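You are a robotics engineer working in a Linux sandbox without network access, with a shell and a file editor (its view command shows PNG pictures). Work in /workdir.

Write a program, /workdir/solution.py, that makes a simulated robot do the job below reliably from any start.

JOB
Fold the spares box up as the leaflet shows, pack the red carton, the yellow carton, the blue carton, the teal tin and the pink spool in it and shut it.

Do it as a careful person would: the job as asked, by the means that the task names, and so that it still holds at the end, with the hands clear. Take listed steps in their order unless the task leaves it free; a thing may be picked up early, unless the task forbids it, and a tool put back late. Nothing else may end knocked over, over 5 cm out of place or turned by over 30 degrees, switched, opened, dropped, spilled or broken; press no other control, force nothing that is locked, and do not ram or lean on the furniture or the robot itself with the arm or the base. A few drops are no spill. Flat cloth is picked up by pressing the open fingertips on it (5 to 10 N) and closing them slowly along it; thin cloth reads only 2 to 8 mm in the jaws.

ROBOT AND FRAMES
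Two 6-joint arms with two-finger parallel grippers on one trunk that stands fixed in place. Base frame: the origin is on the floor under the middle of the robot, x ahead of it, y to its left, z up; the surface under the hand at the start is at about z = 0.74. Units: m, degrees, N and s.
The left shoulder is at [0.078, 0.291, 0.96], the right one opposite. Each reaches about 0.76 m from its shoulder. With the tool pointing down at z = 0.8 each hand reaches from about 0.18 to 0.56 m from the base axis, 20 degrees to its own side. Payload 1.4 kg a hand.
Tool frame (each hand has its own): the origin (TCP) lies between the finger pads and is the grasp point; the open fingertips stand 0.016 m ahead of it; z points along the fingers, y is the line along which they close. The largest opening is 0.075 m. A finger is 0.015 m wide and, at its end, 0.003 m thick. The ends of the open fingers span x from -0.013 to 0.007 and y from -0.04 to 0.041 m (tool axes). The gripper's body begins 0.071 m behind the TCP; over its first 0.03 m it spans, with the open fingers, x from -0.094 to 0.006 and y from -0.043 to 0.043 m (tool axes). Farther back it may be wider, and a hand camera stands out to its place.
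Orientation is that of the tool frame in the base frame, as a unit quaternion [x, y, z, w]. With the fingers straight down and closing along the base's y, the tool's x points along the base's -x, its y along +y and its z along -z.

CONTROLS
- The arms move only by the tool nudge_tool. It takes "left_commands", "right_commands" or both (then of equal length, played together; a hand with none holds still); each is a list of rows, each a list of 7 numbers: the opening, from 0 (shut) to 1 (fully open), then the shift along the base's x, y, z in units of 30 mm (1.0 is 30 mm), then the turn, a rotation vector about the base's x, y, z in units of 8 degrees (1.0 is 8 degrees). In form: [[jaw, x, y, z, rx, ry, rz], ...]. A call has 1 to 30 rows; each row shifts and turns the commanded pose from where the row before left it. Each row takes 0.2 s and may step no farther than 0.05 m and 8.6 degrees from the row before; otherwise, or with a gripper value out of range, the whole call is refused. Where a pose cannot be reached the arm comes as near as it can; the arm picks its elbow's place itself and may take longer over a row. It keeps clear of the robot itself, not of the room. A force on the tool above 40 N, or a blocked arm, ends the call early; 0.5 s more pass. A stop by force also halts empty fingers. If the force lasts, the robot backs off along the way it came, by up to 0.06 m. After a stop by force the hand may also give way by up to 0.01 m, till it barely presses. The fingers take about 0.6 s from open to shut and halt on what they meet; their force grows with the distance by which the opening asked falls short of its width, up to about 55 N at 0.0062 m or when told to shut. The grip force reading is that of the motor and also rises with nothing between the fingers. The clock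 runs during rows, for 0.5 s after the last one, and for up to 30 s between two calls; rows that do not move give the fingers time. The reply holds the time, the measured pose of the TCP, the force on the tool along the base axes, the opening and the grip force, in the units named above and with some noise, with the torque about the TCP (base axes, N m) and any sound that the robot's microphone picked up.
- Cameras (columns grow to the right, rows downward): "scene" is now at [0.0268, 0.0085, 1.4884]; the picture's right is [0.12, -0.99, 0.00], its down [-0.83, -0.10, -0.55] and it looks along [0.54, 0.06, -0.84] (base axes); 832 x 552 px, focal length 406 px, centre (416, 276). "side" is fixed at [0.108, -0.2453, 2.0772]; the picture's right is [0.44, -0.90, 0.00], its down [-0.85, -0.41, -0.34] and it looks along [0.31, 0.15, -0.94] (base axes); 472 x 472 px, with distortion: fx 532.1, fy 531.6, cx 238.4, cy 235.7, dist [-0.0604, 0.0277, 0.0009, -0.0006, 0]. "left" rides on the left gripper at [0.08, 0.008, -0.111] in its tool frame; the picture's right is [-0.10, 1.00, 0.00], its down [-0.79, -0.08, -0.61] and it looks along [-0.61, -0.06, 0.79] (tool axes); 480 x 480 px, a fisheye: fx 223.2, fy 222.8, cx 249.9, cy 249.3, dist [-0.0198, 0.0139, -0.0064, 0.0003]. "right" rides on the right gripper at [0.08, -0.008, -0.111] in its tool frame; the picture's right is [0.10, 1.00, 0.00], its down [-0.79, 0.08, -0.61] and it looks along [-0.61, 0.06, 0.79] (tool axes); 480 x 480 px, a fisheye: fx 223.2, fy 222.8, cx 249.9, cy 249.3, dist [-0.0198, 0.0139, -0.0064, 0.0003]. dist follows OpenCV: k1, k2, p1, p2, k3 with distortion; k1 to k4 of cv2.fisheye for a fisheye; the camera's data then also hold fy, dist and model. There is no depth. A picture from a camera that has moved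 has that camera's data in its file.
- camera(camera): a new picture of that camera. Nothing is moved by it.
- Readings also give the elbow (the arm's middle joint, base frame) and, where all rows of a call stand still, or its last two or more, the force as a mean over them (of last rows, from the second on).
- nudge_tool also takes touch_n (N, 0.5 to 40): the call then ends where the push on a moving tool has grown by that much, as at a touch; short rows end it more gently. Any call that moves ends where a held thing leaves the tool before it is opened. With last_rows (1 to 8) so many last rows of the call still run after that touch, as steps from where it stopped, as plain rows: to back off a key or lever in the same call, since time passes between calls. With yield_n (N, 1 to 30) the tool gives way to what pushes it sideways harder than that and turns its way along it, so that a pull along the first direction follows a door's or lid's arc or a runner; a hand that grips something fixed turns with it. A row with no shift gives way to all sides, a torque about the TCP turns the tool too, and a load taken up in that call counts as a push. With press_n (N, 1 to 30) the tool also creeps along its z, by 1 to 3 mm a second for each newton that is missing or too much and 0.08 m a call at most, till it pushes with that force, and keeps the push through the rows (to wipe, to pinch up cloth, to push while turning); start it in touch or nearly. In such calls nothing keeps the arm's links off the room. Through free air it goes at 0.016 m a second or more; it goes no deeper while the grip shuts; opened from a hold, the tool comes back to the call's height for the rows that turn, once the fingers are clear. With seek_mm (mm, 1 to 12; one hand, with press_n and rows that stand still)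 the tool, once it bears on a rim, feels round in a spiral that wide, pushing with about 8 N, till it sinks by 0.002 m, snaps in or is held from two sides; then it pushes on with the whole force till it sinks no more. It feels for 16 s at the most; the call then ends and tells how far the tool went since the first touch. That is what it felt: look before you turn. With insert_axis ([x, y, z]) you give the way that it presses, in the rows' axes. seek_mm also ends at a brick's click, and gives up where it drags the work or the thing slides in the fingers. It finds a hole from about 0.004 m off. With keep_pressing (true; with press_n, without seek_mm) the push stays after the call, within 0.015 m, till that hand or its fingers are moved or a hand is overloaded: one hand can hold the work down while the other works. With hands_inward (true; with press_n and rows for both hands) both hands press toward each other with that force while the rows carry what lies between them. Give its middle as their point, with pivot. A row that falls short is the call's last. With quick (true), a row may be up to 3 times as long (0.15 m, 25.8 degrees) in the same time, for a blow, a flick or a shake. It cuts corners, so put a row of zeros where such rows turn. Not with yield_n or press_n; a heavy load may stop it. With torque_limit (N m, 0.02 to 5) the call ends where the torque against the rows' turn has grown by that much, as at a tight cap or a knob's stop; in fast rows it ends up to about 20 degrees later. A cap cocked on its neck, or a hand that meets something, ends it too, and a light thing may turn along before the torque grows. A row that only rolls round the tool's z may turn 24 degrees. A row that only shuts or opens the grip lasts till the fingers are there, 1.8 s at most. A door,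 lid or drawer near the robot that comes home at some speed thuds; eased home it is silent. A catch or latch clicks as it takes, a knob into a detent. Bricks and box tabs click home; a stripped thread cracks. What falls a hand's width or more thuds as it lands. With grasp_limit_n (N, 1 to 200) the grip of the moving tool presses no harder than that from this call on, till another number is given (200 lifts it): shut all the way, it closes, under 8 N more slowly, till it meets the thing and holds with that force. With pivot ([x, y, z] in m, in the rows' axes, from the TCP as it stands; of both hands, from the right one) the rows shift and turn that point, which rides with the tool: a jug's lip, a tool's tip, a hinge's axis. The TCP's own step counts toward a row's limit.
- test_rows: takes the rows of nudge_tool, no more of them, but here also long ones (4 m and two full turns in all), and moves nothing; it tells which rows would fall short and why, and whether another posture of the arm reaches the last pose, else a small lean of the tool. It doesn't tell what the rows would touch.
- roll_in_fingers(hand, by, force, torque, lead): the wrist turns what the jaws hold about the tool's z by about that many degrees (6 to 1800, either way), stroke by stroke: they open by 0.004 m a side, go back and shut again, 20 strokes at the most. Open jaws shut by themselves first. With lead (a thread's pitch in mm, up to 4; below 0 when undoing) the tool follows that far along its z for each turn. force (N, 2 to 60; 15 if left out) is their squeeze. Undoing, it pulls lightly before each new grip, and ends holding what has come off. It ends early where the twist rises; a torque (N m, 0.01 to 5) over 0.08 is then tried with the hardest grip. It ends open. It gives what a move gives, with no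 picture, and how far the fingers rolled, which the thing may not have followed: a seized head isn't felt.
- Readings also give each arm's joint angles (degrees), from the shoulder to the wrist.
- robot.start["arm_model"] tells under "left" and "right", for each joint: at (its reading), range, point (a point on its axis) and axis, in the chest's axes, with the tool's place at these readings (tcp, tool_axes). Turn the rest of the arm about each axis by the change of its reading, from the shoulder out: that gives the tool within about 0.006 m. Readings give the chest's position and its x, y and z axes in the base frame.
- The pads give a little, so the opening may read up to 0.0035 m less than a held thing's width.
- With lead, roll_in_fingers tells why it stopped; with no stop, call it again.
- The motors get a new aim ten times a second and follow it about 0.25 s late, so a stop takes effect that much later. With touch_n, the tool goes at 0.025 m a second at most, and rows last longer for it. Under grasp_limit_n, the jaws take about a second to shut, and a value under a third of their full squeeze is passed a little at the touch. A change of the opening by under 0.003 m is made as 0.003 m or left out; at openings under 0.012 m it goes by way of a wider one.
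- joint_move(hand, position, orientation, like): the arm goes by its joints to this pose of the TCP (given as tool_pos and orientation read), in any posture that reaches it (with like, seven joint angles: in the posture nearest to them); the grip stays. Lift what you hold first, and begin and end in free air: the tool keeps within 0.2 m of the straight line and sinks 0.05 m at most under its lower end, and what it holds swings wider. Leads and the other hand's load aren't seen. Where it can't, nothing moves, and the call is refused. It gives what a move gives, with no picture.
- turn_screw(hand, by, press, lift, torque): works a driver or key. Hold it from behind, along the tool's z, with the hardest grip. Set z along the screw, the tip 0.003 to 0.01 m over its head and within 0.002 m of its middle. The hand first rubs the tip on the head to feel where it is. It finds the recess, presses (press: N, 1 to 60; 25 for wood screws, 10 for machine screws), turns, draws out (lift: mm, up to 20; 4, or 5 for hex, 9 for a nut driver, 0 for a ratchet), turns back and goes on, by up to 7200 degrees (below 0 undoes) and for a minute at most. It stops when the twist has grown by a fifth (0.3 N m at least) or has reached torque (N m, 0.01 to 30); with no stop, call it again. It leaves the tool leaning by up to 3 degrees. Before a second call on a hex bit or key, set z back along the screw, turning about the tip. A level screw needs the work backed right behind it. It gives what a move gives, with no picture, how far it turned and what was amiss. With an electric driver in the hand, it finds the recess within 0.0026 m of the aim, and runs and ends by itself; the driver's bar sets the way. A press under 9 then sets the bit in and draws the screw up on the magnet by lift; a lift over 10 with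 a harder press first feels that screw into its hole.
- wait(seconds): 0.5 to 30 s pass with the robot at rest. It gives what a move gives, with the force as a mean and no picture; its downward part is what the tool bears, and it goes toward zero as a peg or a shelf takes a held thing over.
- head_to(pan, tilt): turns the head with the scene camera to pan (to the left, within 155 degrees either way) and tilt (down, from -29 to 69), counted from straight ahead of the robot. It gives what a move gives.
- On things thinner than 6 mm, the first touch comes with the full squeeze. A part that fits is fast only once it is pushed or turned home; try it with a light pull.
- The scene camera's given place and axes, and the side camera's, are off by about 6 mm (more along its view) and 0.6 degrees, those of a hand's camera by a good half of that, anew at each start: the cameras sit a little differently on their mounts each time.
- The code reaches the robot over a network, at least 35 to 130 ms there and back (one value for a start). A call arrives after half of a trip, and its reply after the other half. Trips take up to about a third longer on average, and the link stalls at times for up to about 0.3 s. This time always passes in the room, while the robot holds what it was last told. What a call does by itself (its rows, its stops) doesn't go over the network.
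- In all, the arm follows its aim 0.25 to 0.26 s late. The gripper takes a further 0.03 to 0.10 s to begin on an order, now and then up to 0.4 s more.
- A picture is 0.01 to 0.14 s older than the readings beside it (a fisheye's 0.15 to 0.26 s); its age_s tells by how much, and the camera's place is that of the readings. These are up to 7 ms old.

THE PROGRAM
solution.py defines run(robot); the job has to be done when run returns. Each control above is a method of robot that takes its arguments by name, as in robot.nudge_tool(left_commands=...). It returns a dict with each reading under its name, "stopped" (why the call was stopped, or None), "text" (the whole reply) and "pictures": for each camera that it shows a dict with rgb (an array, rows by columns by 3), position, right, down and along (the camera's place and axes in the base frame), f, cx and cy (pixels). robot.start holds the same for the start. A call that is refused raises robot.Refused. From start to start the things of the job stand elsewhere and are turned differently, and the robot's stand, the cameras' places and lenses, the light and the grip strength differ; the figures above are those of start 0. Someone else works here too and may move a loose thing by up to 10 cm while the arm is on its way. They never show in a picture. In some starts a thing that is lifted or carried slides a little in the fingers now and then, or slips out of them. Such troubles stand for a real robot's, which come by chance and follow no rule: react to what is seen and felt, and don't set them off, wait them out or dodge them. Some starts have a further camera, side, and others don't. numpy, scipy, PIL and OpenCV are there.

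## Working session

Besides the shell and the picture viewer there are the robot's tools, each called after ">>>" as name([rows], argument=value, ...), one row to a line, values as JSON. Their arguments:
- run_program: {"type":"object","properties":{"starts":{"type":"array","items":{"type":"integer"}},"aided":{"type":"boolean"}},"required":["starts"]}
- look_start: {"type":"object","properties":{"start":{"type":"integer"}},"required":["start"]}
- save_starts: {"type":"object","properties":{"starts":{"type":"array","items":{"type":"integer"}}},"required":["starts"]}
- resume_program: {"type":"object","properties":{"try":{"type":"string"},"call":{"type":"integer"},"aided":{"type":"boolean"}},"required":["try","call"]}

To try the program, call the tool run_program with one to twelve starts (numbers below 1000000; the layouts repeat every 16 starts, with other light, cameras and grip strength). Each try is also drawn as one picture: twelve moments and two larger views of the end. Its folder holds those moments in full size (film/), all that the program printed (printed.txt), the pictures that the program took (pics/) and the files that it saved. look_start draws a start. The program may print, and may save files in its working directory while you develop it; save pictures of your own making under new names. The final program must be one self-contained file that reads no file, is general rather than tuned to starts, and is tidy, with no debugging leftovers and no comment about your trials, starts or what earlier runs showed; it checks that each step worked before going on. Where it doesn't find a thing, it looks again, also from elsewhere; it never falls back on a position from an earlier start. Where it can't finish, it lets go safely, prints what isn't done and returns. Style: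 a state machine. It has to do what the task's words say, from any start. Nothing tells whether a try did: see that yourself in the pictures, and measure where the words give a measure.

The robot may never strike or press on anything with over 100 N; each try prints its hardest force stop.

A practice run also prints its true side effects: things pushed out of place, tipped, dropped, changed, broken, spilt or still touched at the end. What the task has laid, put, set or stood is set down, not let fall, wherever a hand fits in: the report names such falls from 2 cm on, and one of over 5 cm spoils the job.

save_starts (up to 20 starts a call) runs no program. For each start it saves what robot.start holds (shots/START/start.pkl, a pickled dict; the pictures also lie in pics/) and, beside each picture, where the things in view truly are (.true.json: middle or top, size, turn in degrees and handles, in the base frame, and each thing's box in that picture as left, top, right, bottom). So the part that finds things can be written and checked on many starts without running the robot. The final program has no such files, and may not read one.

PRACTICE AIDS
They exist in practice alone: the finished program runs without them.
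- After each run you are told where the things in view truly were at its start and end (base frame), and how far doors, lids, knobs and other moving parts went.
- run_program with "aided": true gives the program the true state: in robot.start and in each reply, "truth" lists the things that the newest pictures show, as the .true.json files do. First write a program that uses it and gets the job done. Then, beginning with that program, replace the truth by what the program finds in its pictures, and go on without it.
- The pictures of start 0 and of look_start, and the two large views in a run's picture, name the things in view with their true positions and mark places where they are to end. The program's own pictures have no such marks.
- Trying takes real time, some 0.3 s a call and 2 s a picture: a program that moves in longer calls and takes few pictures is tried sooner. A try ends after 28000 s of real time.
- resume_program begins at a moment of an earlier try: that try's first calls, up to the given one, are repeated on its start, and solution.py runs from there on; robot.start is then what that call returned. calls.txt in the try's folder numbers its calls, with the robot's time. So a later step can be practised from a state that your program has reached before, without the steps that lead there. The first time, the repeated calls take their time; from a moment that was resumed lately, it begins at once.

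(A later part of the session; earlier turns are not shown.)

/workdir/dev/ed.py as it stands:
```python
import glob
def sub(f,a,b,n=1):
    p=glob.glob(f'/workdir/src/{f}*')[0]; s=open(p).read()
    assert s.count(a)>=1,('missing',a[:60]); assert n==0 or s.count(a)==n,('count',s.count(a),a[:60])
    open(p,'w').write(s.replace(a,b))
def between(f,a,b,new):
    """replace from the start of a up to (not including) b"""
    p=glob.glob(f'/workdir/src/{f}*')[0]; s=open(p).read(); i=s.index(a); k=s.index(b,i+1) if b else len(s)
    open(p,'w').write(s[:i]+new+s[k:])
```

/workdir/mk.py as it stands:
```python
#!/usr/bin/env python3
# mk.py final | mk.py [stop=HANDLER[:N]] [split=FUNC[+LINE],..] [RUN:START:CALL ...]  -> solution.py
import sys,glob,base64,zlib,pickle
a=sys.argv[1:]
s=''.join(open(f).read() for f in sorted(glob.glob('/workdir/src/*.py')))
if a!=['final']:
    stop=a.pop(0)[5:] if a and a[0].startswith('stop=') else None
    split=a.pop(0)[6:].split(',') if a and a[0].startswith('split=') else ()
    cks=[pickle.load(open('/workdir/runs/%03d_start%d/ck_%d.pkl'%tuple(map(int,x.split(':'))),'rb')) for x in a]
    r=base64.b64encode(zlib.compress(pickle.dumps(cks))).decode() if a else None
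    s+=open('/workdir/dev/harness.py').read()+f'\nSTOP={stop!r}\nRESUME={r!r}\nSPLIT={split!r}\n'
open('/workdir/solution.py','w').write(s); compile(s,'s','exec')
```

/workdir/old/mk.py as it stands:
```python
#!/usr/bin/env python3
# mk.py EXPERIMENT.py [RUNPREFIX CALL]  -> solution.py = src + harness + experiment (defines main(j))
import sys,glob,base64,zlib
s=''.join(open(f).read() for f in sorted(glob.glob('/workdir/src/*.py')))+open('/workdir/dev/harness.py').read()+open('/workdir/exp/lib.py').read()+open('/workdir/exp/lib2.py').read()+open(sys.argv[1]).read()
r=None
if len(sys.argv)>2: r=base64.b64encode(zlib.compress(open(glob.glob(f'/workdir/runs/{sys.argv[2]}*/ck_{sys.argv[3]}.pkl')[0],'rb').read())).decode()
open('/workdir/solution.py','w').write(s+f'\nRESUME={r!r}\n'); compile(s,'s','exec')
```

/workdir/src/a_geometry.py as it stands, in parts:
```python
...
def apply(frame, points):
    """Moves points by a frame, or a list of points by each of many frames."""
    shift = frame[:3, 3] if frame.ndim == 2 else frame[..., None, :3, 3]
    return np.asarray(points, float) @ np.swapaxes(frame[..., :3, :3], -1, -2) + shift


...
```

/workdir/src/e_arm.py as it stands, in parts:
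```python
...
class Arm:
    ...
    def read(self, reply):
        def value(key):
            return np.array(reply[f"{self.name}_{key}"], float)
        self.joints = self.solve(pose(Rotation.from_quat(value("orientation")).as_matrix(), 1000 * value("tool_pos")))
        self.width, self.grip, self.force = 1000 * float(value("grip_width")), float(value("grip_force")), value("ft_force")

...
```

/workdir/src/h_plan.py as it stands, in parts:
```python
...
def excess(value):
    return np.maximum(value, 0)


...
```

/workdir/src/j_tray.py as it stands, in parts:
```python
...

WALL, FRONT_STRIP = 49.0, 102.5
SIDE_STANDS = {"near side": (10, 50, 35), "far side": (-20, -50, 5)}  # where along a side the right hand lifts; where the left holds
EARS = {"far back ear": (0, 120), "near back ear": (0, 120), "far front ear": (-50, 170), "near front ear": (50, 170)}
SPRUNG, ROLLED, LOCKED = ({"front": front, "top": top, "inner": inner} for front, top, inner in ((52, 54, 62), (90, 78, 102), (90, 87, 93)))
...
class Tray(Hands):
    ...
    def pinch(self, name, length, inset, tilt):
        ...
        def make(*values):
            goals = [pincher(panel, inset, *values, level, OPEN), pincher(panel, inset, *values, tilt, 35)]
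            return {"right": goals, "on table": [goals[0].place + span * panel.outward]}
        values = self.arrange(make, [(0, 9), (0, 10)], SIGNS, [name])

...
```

```bash
cd /workdir && cat src/h_plan.py
```

```text
# ---------------------------------------------------------------- choosing postures and routes

DECK_EDGE, DECK_TOP, SHOULDER_RADIUS, SHOULDER_TOP = 169.0, 875.0, 62.0, 1050.0
KEEP_OUT = 140.0  # the robot lets no arm be aimed nearer to its foot
RIMS = [np.vstack([np.linspace(a, b, 1 + int(np.linalg.norm(b - a) / 40), endpoint=False)
                   for a, b in zip(panel.outline, np.roll(panel.outline, -1, axis=0))]) for panel in PANELS.values()]


def excess(value):
    return np.maximum(value, 0)


def body_gap(points, foot=90):
    """How far points are from the robot's deck, its shoulders and a radius about the feet of its arms."""
    x, y, z = np.moveaxis(points, -1, 0)
    radius = np.hypot(x - 60, np.abs(y) - 300)
    out = np.array([np.minimum(np.maximum(x - DECK_EDGE, np.abs(y) - 436), radius - foot), radius - SHOULDER_RADIUS])
    up = np.array([z - DECK_TOP, z - SHOULDER_TOP])
    return (np.hypot(excess(out), excess(up)) - np.sqrt(excess(-out) * excess(-up))).min(0)


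def block_gap(points, blocks):
    """How far points are from the nearest of some blocks, each a frame with its least and greatest corner."""
    gap = np.full(points.shape[:-1], 999.0)
    for frame, least, greatest in blocks:
        local = apply(inverse(frame), points)
        out = np.maximum(least - local, local - greatest)
        gap = np.minimum(gap, np.sqrt((excess(out) ** 2).sum(-1)) + np.minimum(out.max(-1), 0))
    return gap


def arm_gap(left, right):
    return (np.linalg.norm(left[:, :, None] - right[:, None], axis=-1) - RADII - RADII[:, None]).min((1, 2))


def descend(residuals, x):
    """Damped Gauss-Newton steps toward the least sum of squares."""
    misfit = residuals(x)
    for _ in range(25):
        slopes = np.array([(residuals(x + step) - misfit) / 0.01 for step in 0.01 * np.eye(len(x))])
        tries = [x] + [x - share * np.linalg.solve(slopes @ slopes.T + damping * np.eye(len(x)), slopes @ misfit)
                       for damping, share in ((0.1, 1), (1, 0.5), (10, 1), (10, 0.25), (200, 1), (200, 0.1), (4000, 1))]
        before = misfit @ misfit
        x, misfit = min(((each, residuals(each)) for each in tries), key=lambda pair: pair[1] @ pair[1])
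        if misfit @ misfit > 0.99 * before - 0.03:
            break
    return x


class Plan:
    def __init__(self, values, box, cost, fault):
        self.values, self.box, self.cost, self.fault = values, box, cost, fault


class Planner(Watch):
    """Chooses how the hands stand for a step, where the box should lie for it, and ways through the air."""

    def __init__(self, robot):
        super().__init__(robot)
        self.packed = []

    def raised_panels(self, moving=()):
        frames = panel_frames(self.angles)
        return [(frames[name], vec(*panel.corners.min(0), 0), vec(*panel.corners.max(0), CARD)) for name, panel in PANELS.items()
                if name not in family(moving) and apply(frames[name], panel.outline)[:, 2].max() > 12]

    def spare_blocks(self, but):
        return [(seen.frame, -vec(*seen.size[:2] / 2, 99), seen.size * (0.5, 0.5, 1))
                for name, seen in self.spares.items() if name not in but]

    def hand_faults(self, paths, box, panels, spares):
        """By how much the hands' goals come too near the joints' limits, the robot, the table and what is on it."""
        faults, balls, caution = {}, [], 7 * min(self.rig.shortfalls, 4)
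        for hand in filter(paths.get, HANDS):
            arm, goals = self.arms[hand], [goal.moved(box) for goal in paths[hand]]
            joints, aims = arm.postures(goals)
            openings = [goal.opening for goal in goals]
            true, aimed = arm.balls(joints, openings, arm.errors), arm.balls(aims, openings, 0 * arm.errors)
            balls.append((true, aimed))
            over = arm.joints_for(goals[0].but(Z * excess(TABLE_Z + 75 - goals[0].place[2])).tool)
            gap = np.min([block_gap(apply(inverse(box), true), panels), block_gap(true, spares), self.table.gap(true)], axis=0) - RADII
            faults.update({
                (hand, "over"): excess([6 - room(over)]),
                (hand, "joints"): excess(9 - np.minimum(room(joints), room(aims) + 4)),
                (hand, "nod"): 1.5 * excess(joints[:, 3] + arm.errors[3] + 6 - NOD_STOP),
                (hand, "give"): 0.1 * excess(np.linalg.norm(aimed[:, -1] - true[:, -1], axis=1) - 0.8 * FARTHEST_AIM),
                (hand, "body"): 0.5 * excess(np.maximum(12 - body_gap(true), 15 + caution - body_gap(aimed, KEEP_OUT)) + RADII).max(1),
                (hand, "table"): 0.5 * excess(TABLE_Z + 18 - (true[..., 2] - RADII)[:, :-10].min(1)),
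                (hand, "things"): 0.5 * excess(np.maximum(14 - gap[:, :-10].min(1), 5 - gap[:, -10:].min(1)))})
        for kind, (left, right) in enumerate(zip(*balls)) if len(balls) == 2 else ():
            faults["arms", kind] = 0.25 * excess(32 + caution - arm_gap(left, right))
        faults["edge"] = 0.5 * excess(self.table.edge + 18 - apply(box, paths.get("on table", [(0, 0, 0)]))[:, 0])
        return faults

    def box_faults(self, way, rim, rising, margin):
        """By how much the box, at the end of a way or on it, comes too near the robot, the table's ends and other things."""
        points, (x, y, _) = apply(way, rim), apply(way[-1], [(0, 60, 0), (0, -90, 0), (0, 0, 0)]).T
        gaps = vec(x.min() - self.table.edge - 78, self.table.left - 90 - y.max(), y[2] - self.table.right)
        around = np.min([np.where(rising, body_gap(points), 99), self.table.gap(points),
                         block_gap(points, self.spare_blocks(self.packed)) - 12], axis=0).min(1)
        return 0.8 * excess(np.r_[margin - gaps, margin - around[-1], -around[:-1]])

    def choose(self, make, values, options=((),), moving=(), freedom=(), also_at=(), hint=None):
        """The best plan for make(*option, *values), which gives the hands' goals in the box frame.

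        Each value is given as (usual, leeway), and so are the box's x, y and yaw in freedom if it may be moved.
        The search begins at the hint, an earlier plan, if there is one.
        """
        home, count = self.box, len(values)
        usual, leeway = np.array([*values, *freedom], float).T
        panels, frames = self.raised_panels(moving), panel_frames(self.angles)
        spares = self.spare_blocks([*moving, *self.packed] if freedom or also_at else moving)
        rim = np.vstack([apply(frames[name], points) for name, points in zip(NAMES, RIMS)])
        rising = (rim[:, 2] > 12) | np.repeat([name in family(moving) for name in NAMES], [len(points) for points in RIMS])

        def residuals(x, option):
            chosen = usual + leeway * x
            self.box = slid(pose(position=Z * TABLE_Z), *chosen[count:]) if freedom else home
            paths = make(*option, *chosen[:count])
            faults = [fault for box in (self.box, *also_at) for fault in self.hand_faults(paths, box, panels, spares).values()]
            if not also_at:
                faults.append(self.box_faults(slide(home, self.box, 4 if freedom else 1), rim, rising, 10 * bool(freedom)))
            return np.concatenate([x, x ** 3 / 4, [paths.get("toll", 0)], *faults])

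        def size(start):
            return np.linalg.norm(residuals(*start))
        random, plans = np.random.default_rng(0), []
        spread = np.r_[np.full(count, 0.6), np.full(len(freedom), 0.9)]
        draws = [0 * spread, *random.normal(0, spread, (70 if freedom else 12, len(spread)))]
        ranked = sorted((sorted(((x, option) for x in draws), key=size) for option in options), key=lambda starts: size(starts[0]))
        starts = [starts[rank] for rank in range(8) for starts in ranked[:6]][:16 if freedom else 8]
        if hint:
            starts.insert(0, ((hint.values[-count:] - usual) / leeway, hint.values[:-count]))
        for x, option in starts:
            x = descend(lambda x: residuals(x, option), x)
            misfit = residuals(x, option)
            plans.append(Plan((*option, *(usual + leeway * x)[:count]), self.box, misfit @ misfit / 2, misfit[2 * len(x) + 1:].max()))
            if min(plan.cost for plan in plans) < 0.6 * len(plans):
                break
        self.box = home
        return min(plans, key=lambda plan: plan.cost)

    def margins(self, hand, joints, opening):
        """By how much postures of an arm are clear enough for a flight, in each of several respects."""
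        arm, mate, openings = self.arms[hand], self.arms[other(hand)], np.full(len(joints), opening)
        true, aimed, panels = arm.balls(joints, openings, arm.errors), arm.balls(joints, openings, 0 * arm.errors), self.raised_panels()
        gaps = [body_gap(aimed, KEEP_OUT) - 15, self.table.gap(true) - 14,
                block_gap(apply(inverse(self.box), true), panels) - 14, true[..., 2] - TABLE_Z - (66 if panels else 40)]
        apart = np.minimum(arm_gap(true, mate.balls(mate.joints[None], [mate.width], mate.errors)),
                           arm_gap(aimed, mate.balls(mate.aim[None], [mate.width], 0 * mate.errors)))
        return np.array([*(gaps - RADII).min(-1), 3 * (room(joints) - 3), 2 * (apart - 30)])

    def leeway(self, hand, goal):
        """By how much a hand at a goal in the box frame is clear enough for a flight."""
        return self.margins(hand, self.arms[hand].posture(goal.moved(self.box))[None], goal.opening).min()

    def above(self, hand, goal):
        """The lowest place straight over a goal from which the hand can fly."""
        goals = [goal.slack(Z * lift) for lift in range(0, 130, 6)]
        joints = self.arms[hand].postures([each.moved(self.box) for each in goals])[0]
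        return goals[(np.minimum(self.margins(hand, joints, goal.opening).min(0), 5) - np.arange(len(goals))).argmax()]

    def route(self, hand, goal):
        """Goals in the base frame by way of which an arm's joints get clear to a goal."""
        arm, random = self.arms[hand], np.random.default_rng(self.rig.shortfalls)
        straight, opening = np.linspace(arm.aim, arm.posture(goal), 4), max(goal.opening, arm.width)
        ends = np.minimum(self.margins(hand, straight[[0, -1]], opening) - 3, 0)
        needed = ends @ [np.interp(np.arange(36), (2, 14), (1, 0)), np.interp(np.arange(36), (21, 33), (0, 1))]
        best, shortfall = straight, np.full(36, np.inf)
        for attempt in range(250):
            way = best + random.normal(0, random.uniform(2, 18), (4, 6)) * vec(0, 1, 1, 0)[:, None] * (attempt > 0)
            joints = np.vstack([np.linspace(a, b, 12) for a, b in zip(way, way[1:])])
            short = excess(needed - self.margins(hand, joints, opening)).max(0)
            if short @ short < shortfall @ shortfall:
                best, shortfall = way, short
            if shortfall.max() < 2:
                break
        if shortfall.max() > 16:
            raise Cramped(f"no free way for the {hand} hand")
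        tools = arm.true_tool(best[1:3], arm.errors)
        return [Goal(apply(tool, TIP), tool[:3, :3], goal.opening) for tool in tools] + [goal]
```

```bash
cd /workdir && python3 - <<'E'
exec(open('dev/ed.py').read())
sub('j_','''            return {"right": goals, "on table": [goals[0].place + span * panel.outward]}
''','''            edge = goals[0].place + span * panel.outward
            return {"right": goals, "on table": [edge], "toll": excess(apply(self.box, edge)[0] - FIRM_REACH) / 5}
''')
sub('j_','''WALL, FRONT_STRIP = 49.0, 102.5
''','''WALL, FRONT_STRIP = 49.0, 102.5
FIRM_REACH = 575.0  # farther ahead the arm gives too much for a pinch
''')
E
cat dev/fakeall.sh; (dev/fakeall.sh 5 12 7 14 > /tmp/fake.txt 2>&1; tail -30 /tmp/fake.txt | cut -c1-250)
```

```text
#!/bin/bash
cd /workdir; L=${@:-0 1 2 3 4 5 6 7 8 9 10 11 12 13 14 15}
echo $L | tr ' ' '\n' | xargs -P2 -I{} sh -c 'python3 dev/fake.py {} 2>&1 | tail -2 | cut -c1-200 | tr "\n" " "; echo' | sort -n
Trouble while rolling the inner wall over: the finger has slipped off the inner wall 12 [499 -279] ROLL_OVER calls 250 t=770 cpu 102 
Trouble while rolling the inner wall over: the finger has slipped off the inner wall 14 [348 -234] ROLL_OVER calls 246 t=731 cpu 82 
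Trouble while rolling the inner wall over: the finger has slipped off the inner wall 5 [452 -274] ROLL_OVER calls 244 t=737 cpu 78 
Trouble while rolling the inner wall over: the finger has slipped off the inner wall 7 [334 -203] ROLL_OVER calls 256 t=740 cpu 76 
```

```bash
cd /workdir && cat dev/fake.py | cut -c1-220
```

```text
# kinematic dry run of the planning: fake.py LAYOUT...
exec(open('/workdir/dev/off.py').read())
class Fake:
    class Refused(Exception): pass
    def __init__(s,n):
        s.start=pickle.load(open(f'/workdir/shots/{n}/start.pkl','rb')); s.T=pickle.load(open(f'/workdir/shots/{n}/T.pkl','rb'))
        s.r={k:v for k,v in s.start.items() if k!='pictures'}; s.r.update(text='',stopped=None); s.r.pop('truth',0)
    def nudge_tool(s,**k):
        for h in HANDS:
            for row in k.get(h+'_commands',[]):
                s.r[h+'_tool_pos']=np.array(s.r[h+'_tool_pos'])+.03*np.array(row[1:4])
                s.r[h+'_orientation']=(Rotation.from_rotvec(8*np.array(row[4:]),degrees=True)*Rotation.from_quat(s.r[h+'_orientation'])).as_quat()
                s.r[h+'_grip_width']=max(.002,row[0]*.075)+.007*(11<k.get('grasp_limit_n',0)<15); s.r[h+'_grip_force']=10; s.r['time_s']+=.2
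        s.r['time_s']+=.7; return dict(s.r)
def fr(t): return pose(turn(Z*(t['yaw']+180)),(*1000*np.array(t['centre'][:2]),TABLE_Z))
def ffb(j):
    T=j.rig.robot.T; j.box=fr(T['spares box']); t=j.table=object.__new__(Table); t.edge=j.box[0,3]-220; t.left=j.box[1,3]+440; t.right=j.box[1,3]-170
    t.distance=j.box[0,3]+200-(40+4.*np.indices(Table.SIZE)[0]); y=-800+4.*np.indices(Table.SIZE)[1]; e=excess(abs(y-j.box[1,3])-210)
    t.distance=np.where(e>0,np.hypot(excess(t.distance),e),t.distance)
    j.spares={n:Sighting(fr(T[n]),s.size) for n,s in SPARES.items()}
Job.find_flat_box=ffb
def fsp(j):
    if j.elevation()>150: j.spares={}; return
    for n in j.packed: j.spares[n]=Sighting(slid(j.box,*SPARES[n].slot[:2],90),SPARES[n].size)
Job.find_spares=fsp; Job.view=Job.close_look=Job.check_hold=lambda *a:None
Job.look=lambda j,v=(),g=({},),slack=0,held=0:(j.angles.update(g[0]),setattr(j,"likeness",1))
def fcal(j,h,s): j.arms[h].errors=RND.normal(0,.6,18)*Arm.ERROR_SPREAD; return True
Job.calibrate=fcal
_off=Job.off
Job.off=lambda j,h,g:_off(j,h,g)*(sys._getframe(1).f_code.co_name not in("heave","press_lid","swing_lid","raise_lid"))
_pt=Job.press_tabs
def pt(j): _pt(j); j.rig.clicks=2
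Job.press_tabs=pt
def checkpoint(j): pickle.dump(dict(n=0,T={},job=plain({k:v for k,v in vars(j).items() if k not in('rig','turns')}),rig={}),open(f'/tmp/off/ck_{n}_{j.stage.name}.pkl','wb')) if (n,j.stage) not in SEEN and not SEEN.add((n
SEEN=set()
def rec(j): raise Halt
Job.recover=rec
@patch(Planner)
def route(self,old,hand,goal):
    t=time.process_time(); r=old(hand,goal); t=time.process_time()-t
    if t>1: log('  slow route %.1f'%t,sys._getframe(3).f_code.co_name,sys._getframe(4).f_code.co_name)
    return r
for n in map(int,sys.argv[1:]):
    RND=np.random.default_rng(n); LOG=open(f'/tmp/off/fake{n}.txt','w'); DEV.n=0; t0=time.process_time()
    def log(*a): print(*a,file=LOG,flush=True)
    j=DEV.job=Job(Fake(n))
    try: j.run()
    except Halt: pass
    print(n,I(fr(j.rig.robot.T['spares box'])[:2,3]),j.stage.name,'calls',DEV.n,'t=%.0f cpu %.0f'%(DEV.t,time.process_time()-t0),flush=True)
```

```bash
cd /workdir && tail -8 /tmp/off/fake5.txt | cut -c1-150
```

```text
    plan  roll_over front 0.9/0 [1 -2 0 13 7 -71 40 31] at [408 -141 2]  1s
= roll_over front 0.9/0 [1 -2 0 13 7 -71 40 31] at [408 -141 2]  moved
    238 hold_down+3 R[7 -71 11] off[-1 0 -2] F[0 1 0] w60.0 g10 
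    239 hold_down+4 R[7 -71 3] off[-80 -1 -41] F[0 1 0] w60.0 g10 
    241 roll_over+21 L[-2 85 84] off[0 -25 2] F[0 0 0] w44.0 g10 
    242 roll_over+22 L[-2 66 59] off[-15 0 -36] F[0 0 0] w44.0 g10 
    244 roll_over+23 L[-2 93 41] off[-40 23 -52] F[0 0 0] w23.5 g10 
# TROUBLE the finger has slipped off the inner wall roll_over
```

```bash
cd /workdir && sed -i 's/("heave","press_lid"/("roll_over","heave","press_lid"/' dev/fake.py && (dev/fakeall.sh 5 12 7 14 > /tmp/fake.txt 2>&1; tail -30 /tmp/fake.txt | cut -c1-250); grep -h "^= pinch far\|^= roll" /tmp/off/fake{5,12,7,14}.txt | cut -c1-140; ./mk.py
```

```text
The box is folded, packed and shut. 12 [499 -279] SHUT calls 532 t=1600 cpu 214 
The box is folded, packed and shut. 14 [348 -234] SHUT calls 502 t=1458 cpu 188 
The box is folded, packed and shut. 5 [452 -274] SHUT calls 483 t=1415 cpu 151 
The box is folded, packed and shut. 7 [334 -203] SHUT calls 512 t=1461 cpu 177 
= pinch far side 0.0/0 [1 0 0] at [411 -220 -3]  moved
= roll_over front 0.9/0 [1 -2 0 13 7 -71 40 31] at [408 -141 2]  moved
= pinch far side 2.6/0 [-1 9 9] at [444 -248 -16]  
= roll_over front 6.3/1 [1 -6 0 27 19 -91 8 5] at [390 -197 13]  moved
= pinch far side 0.7/1 [1 0 0] at [334 -203 -13]  
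= roll_over front 0.5/0 [1 -2 0 7 1 -58 66 32] at [400 -154 -4]  moved
= pinch far side 0.0/0 [1 0 0] at [348 -234 -1]  
= roll_over front 3.2/0 [1 2 1 15 36 -81 45 38] at [394 -188 1]  
```

```bash
cd /workdir && sed -i 's/^FIRM_REACH = 575.0/FIRM_REACH = 568.0/' src/j_tray.py && ./mk.py
```

```text
(no output)
```

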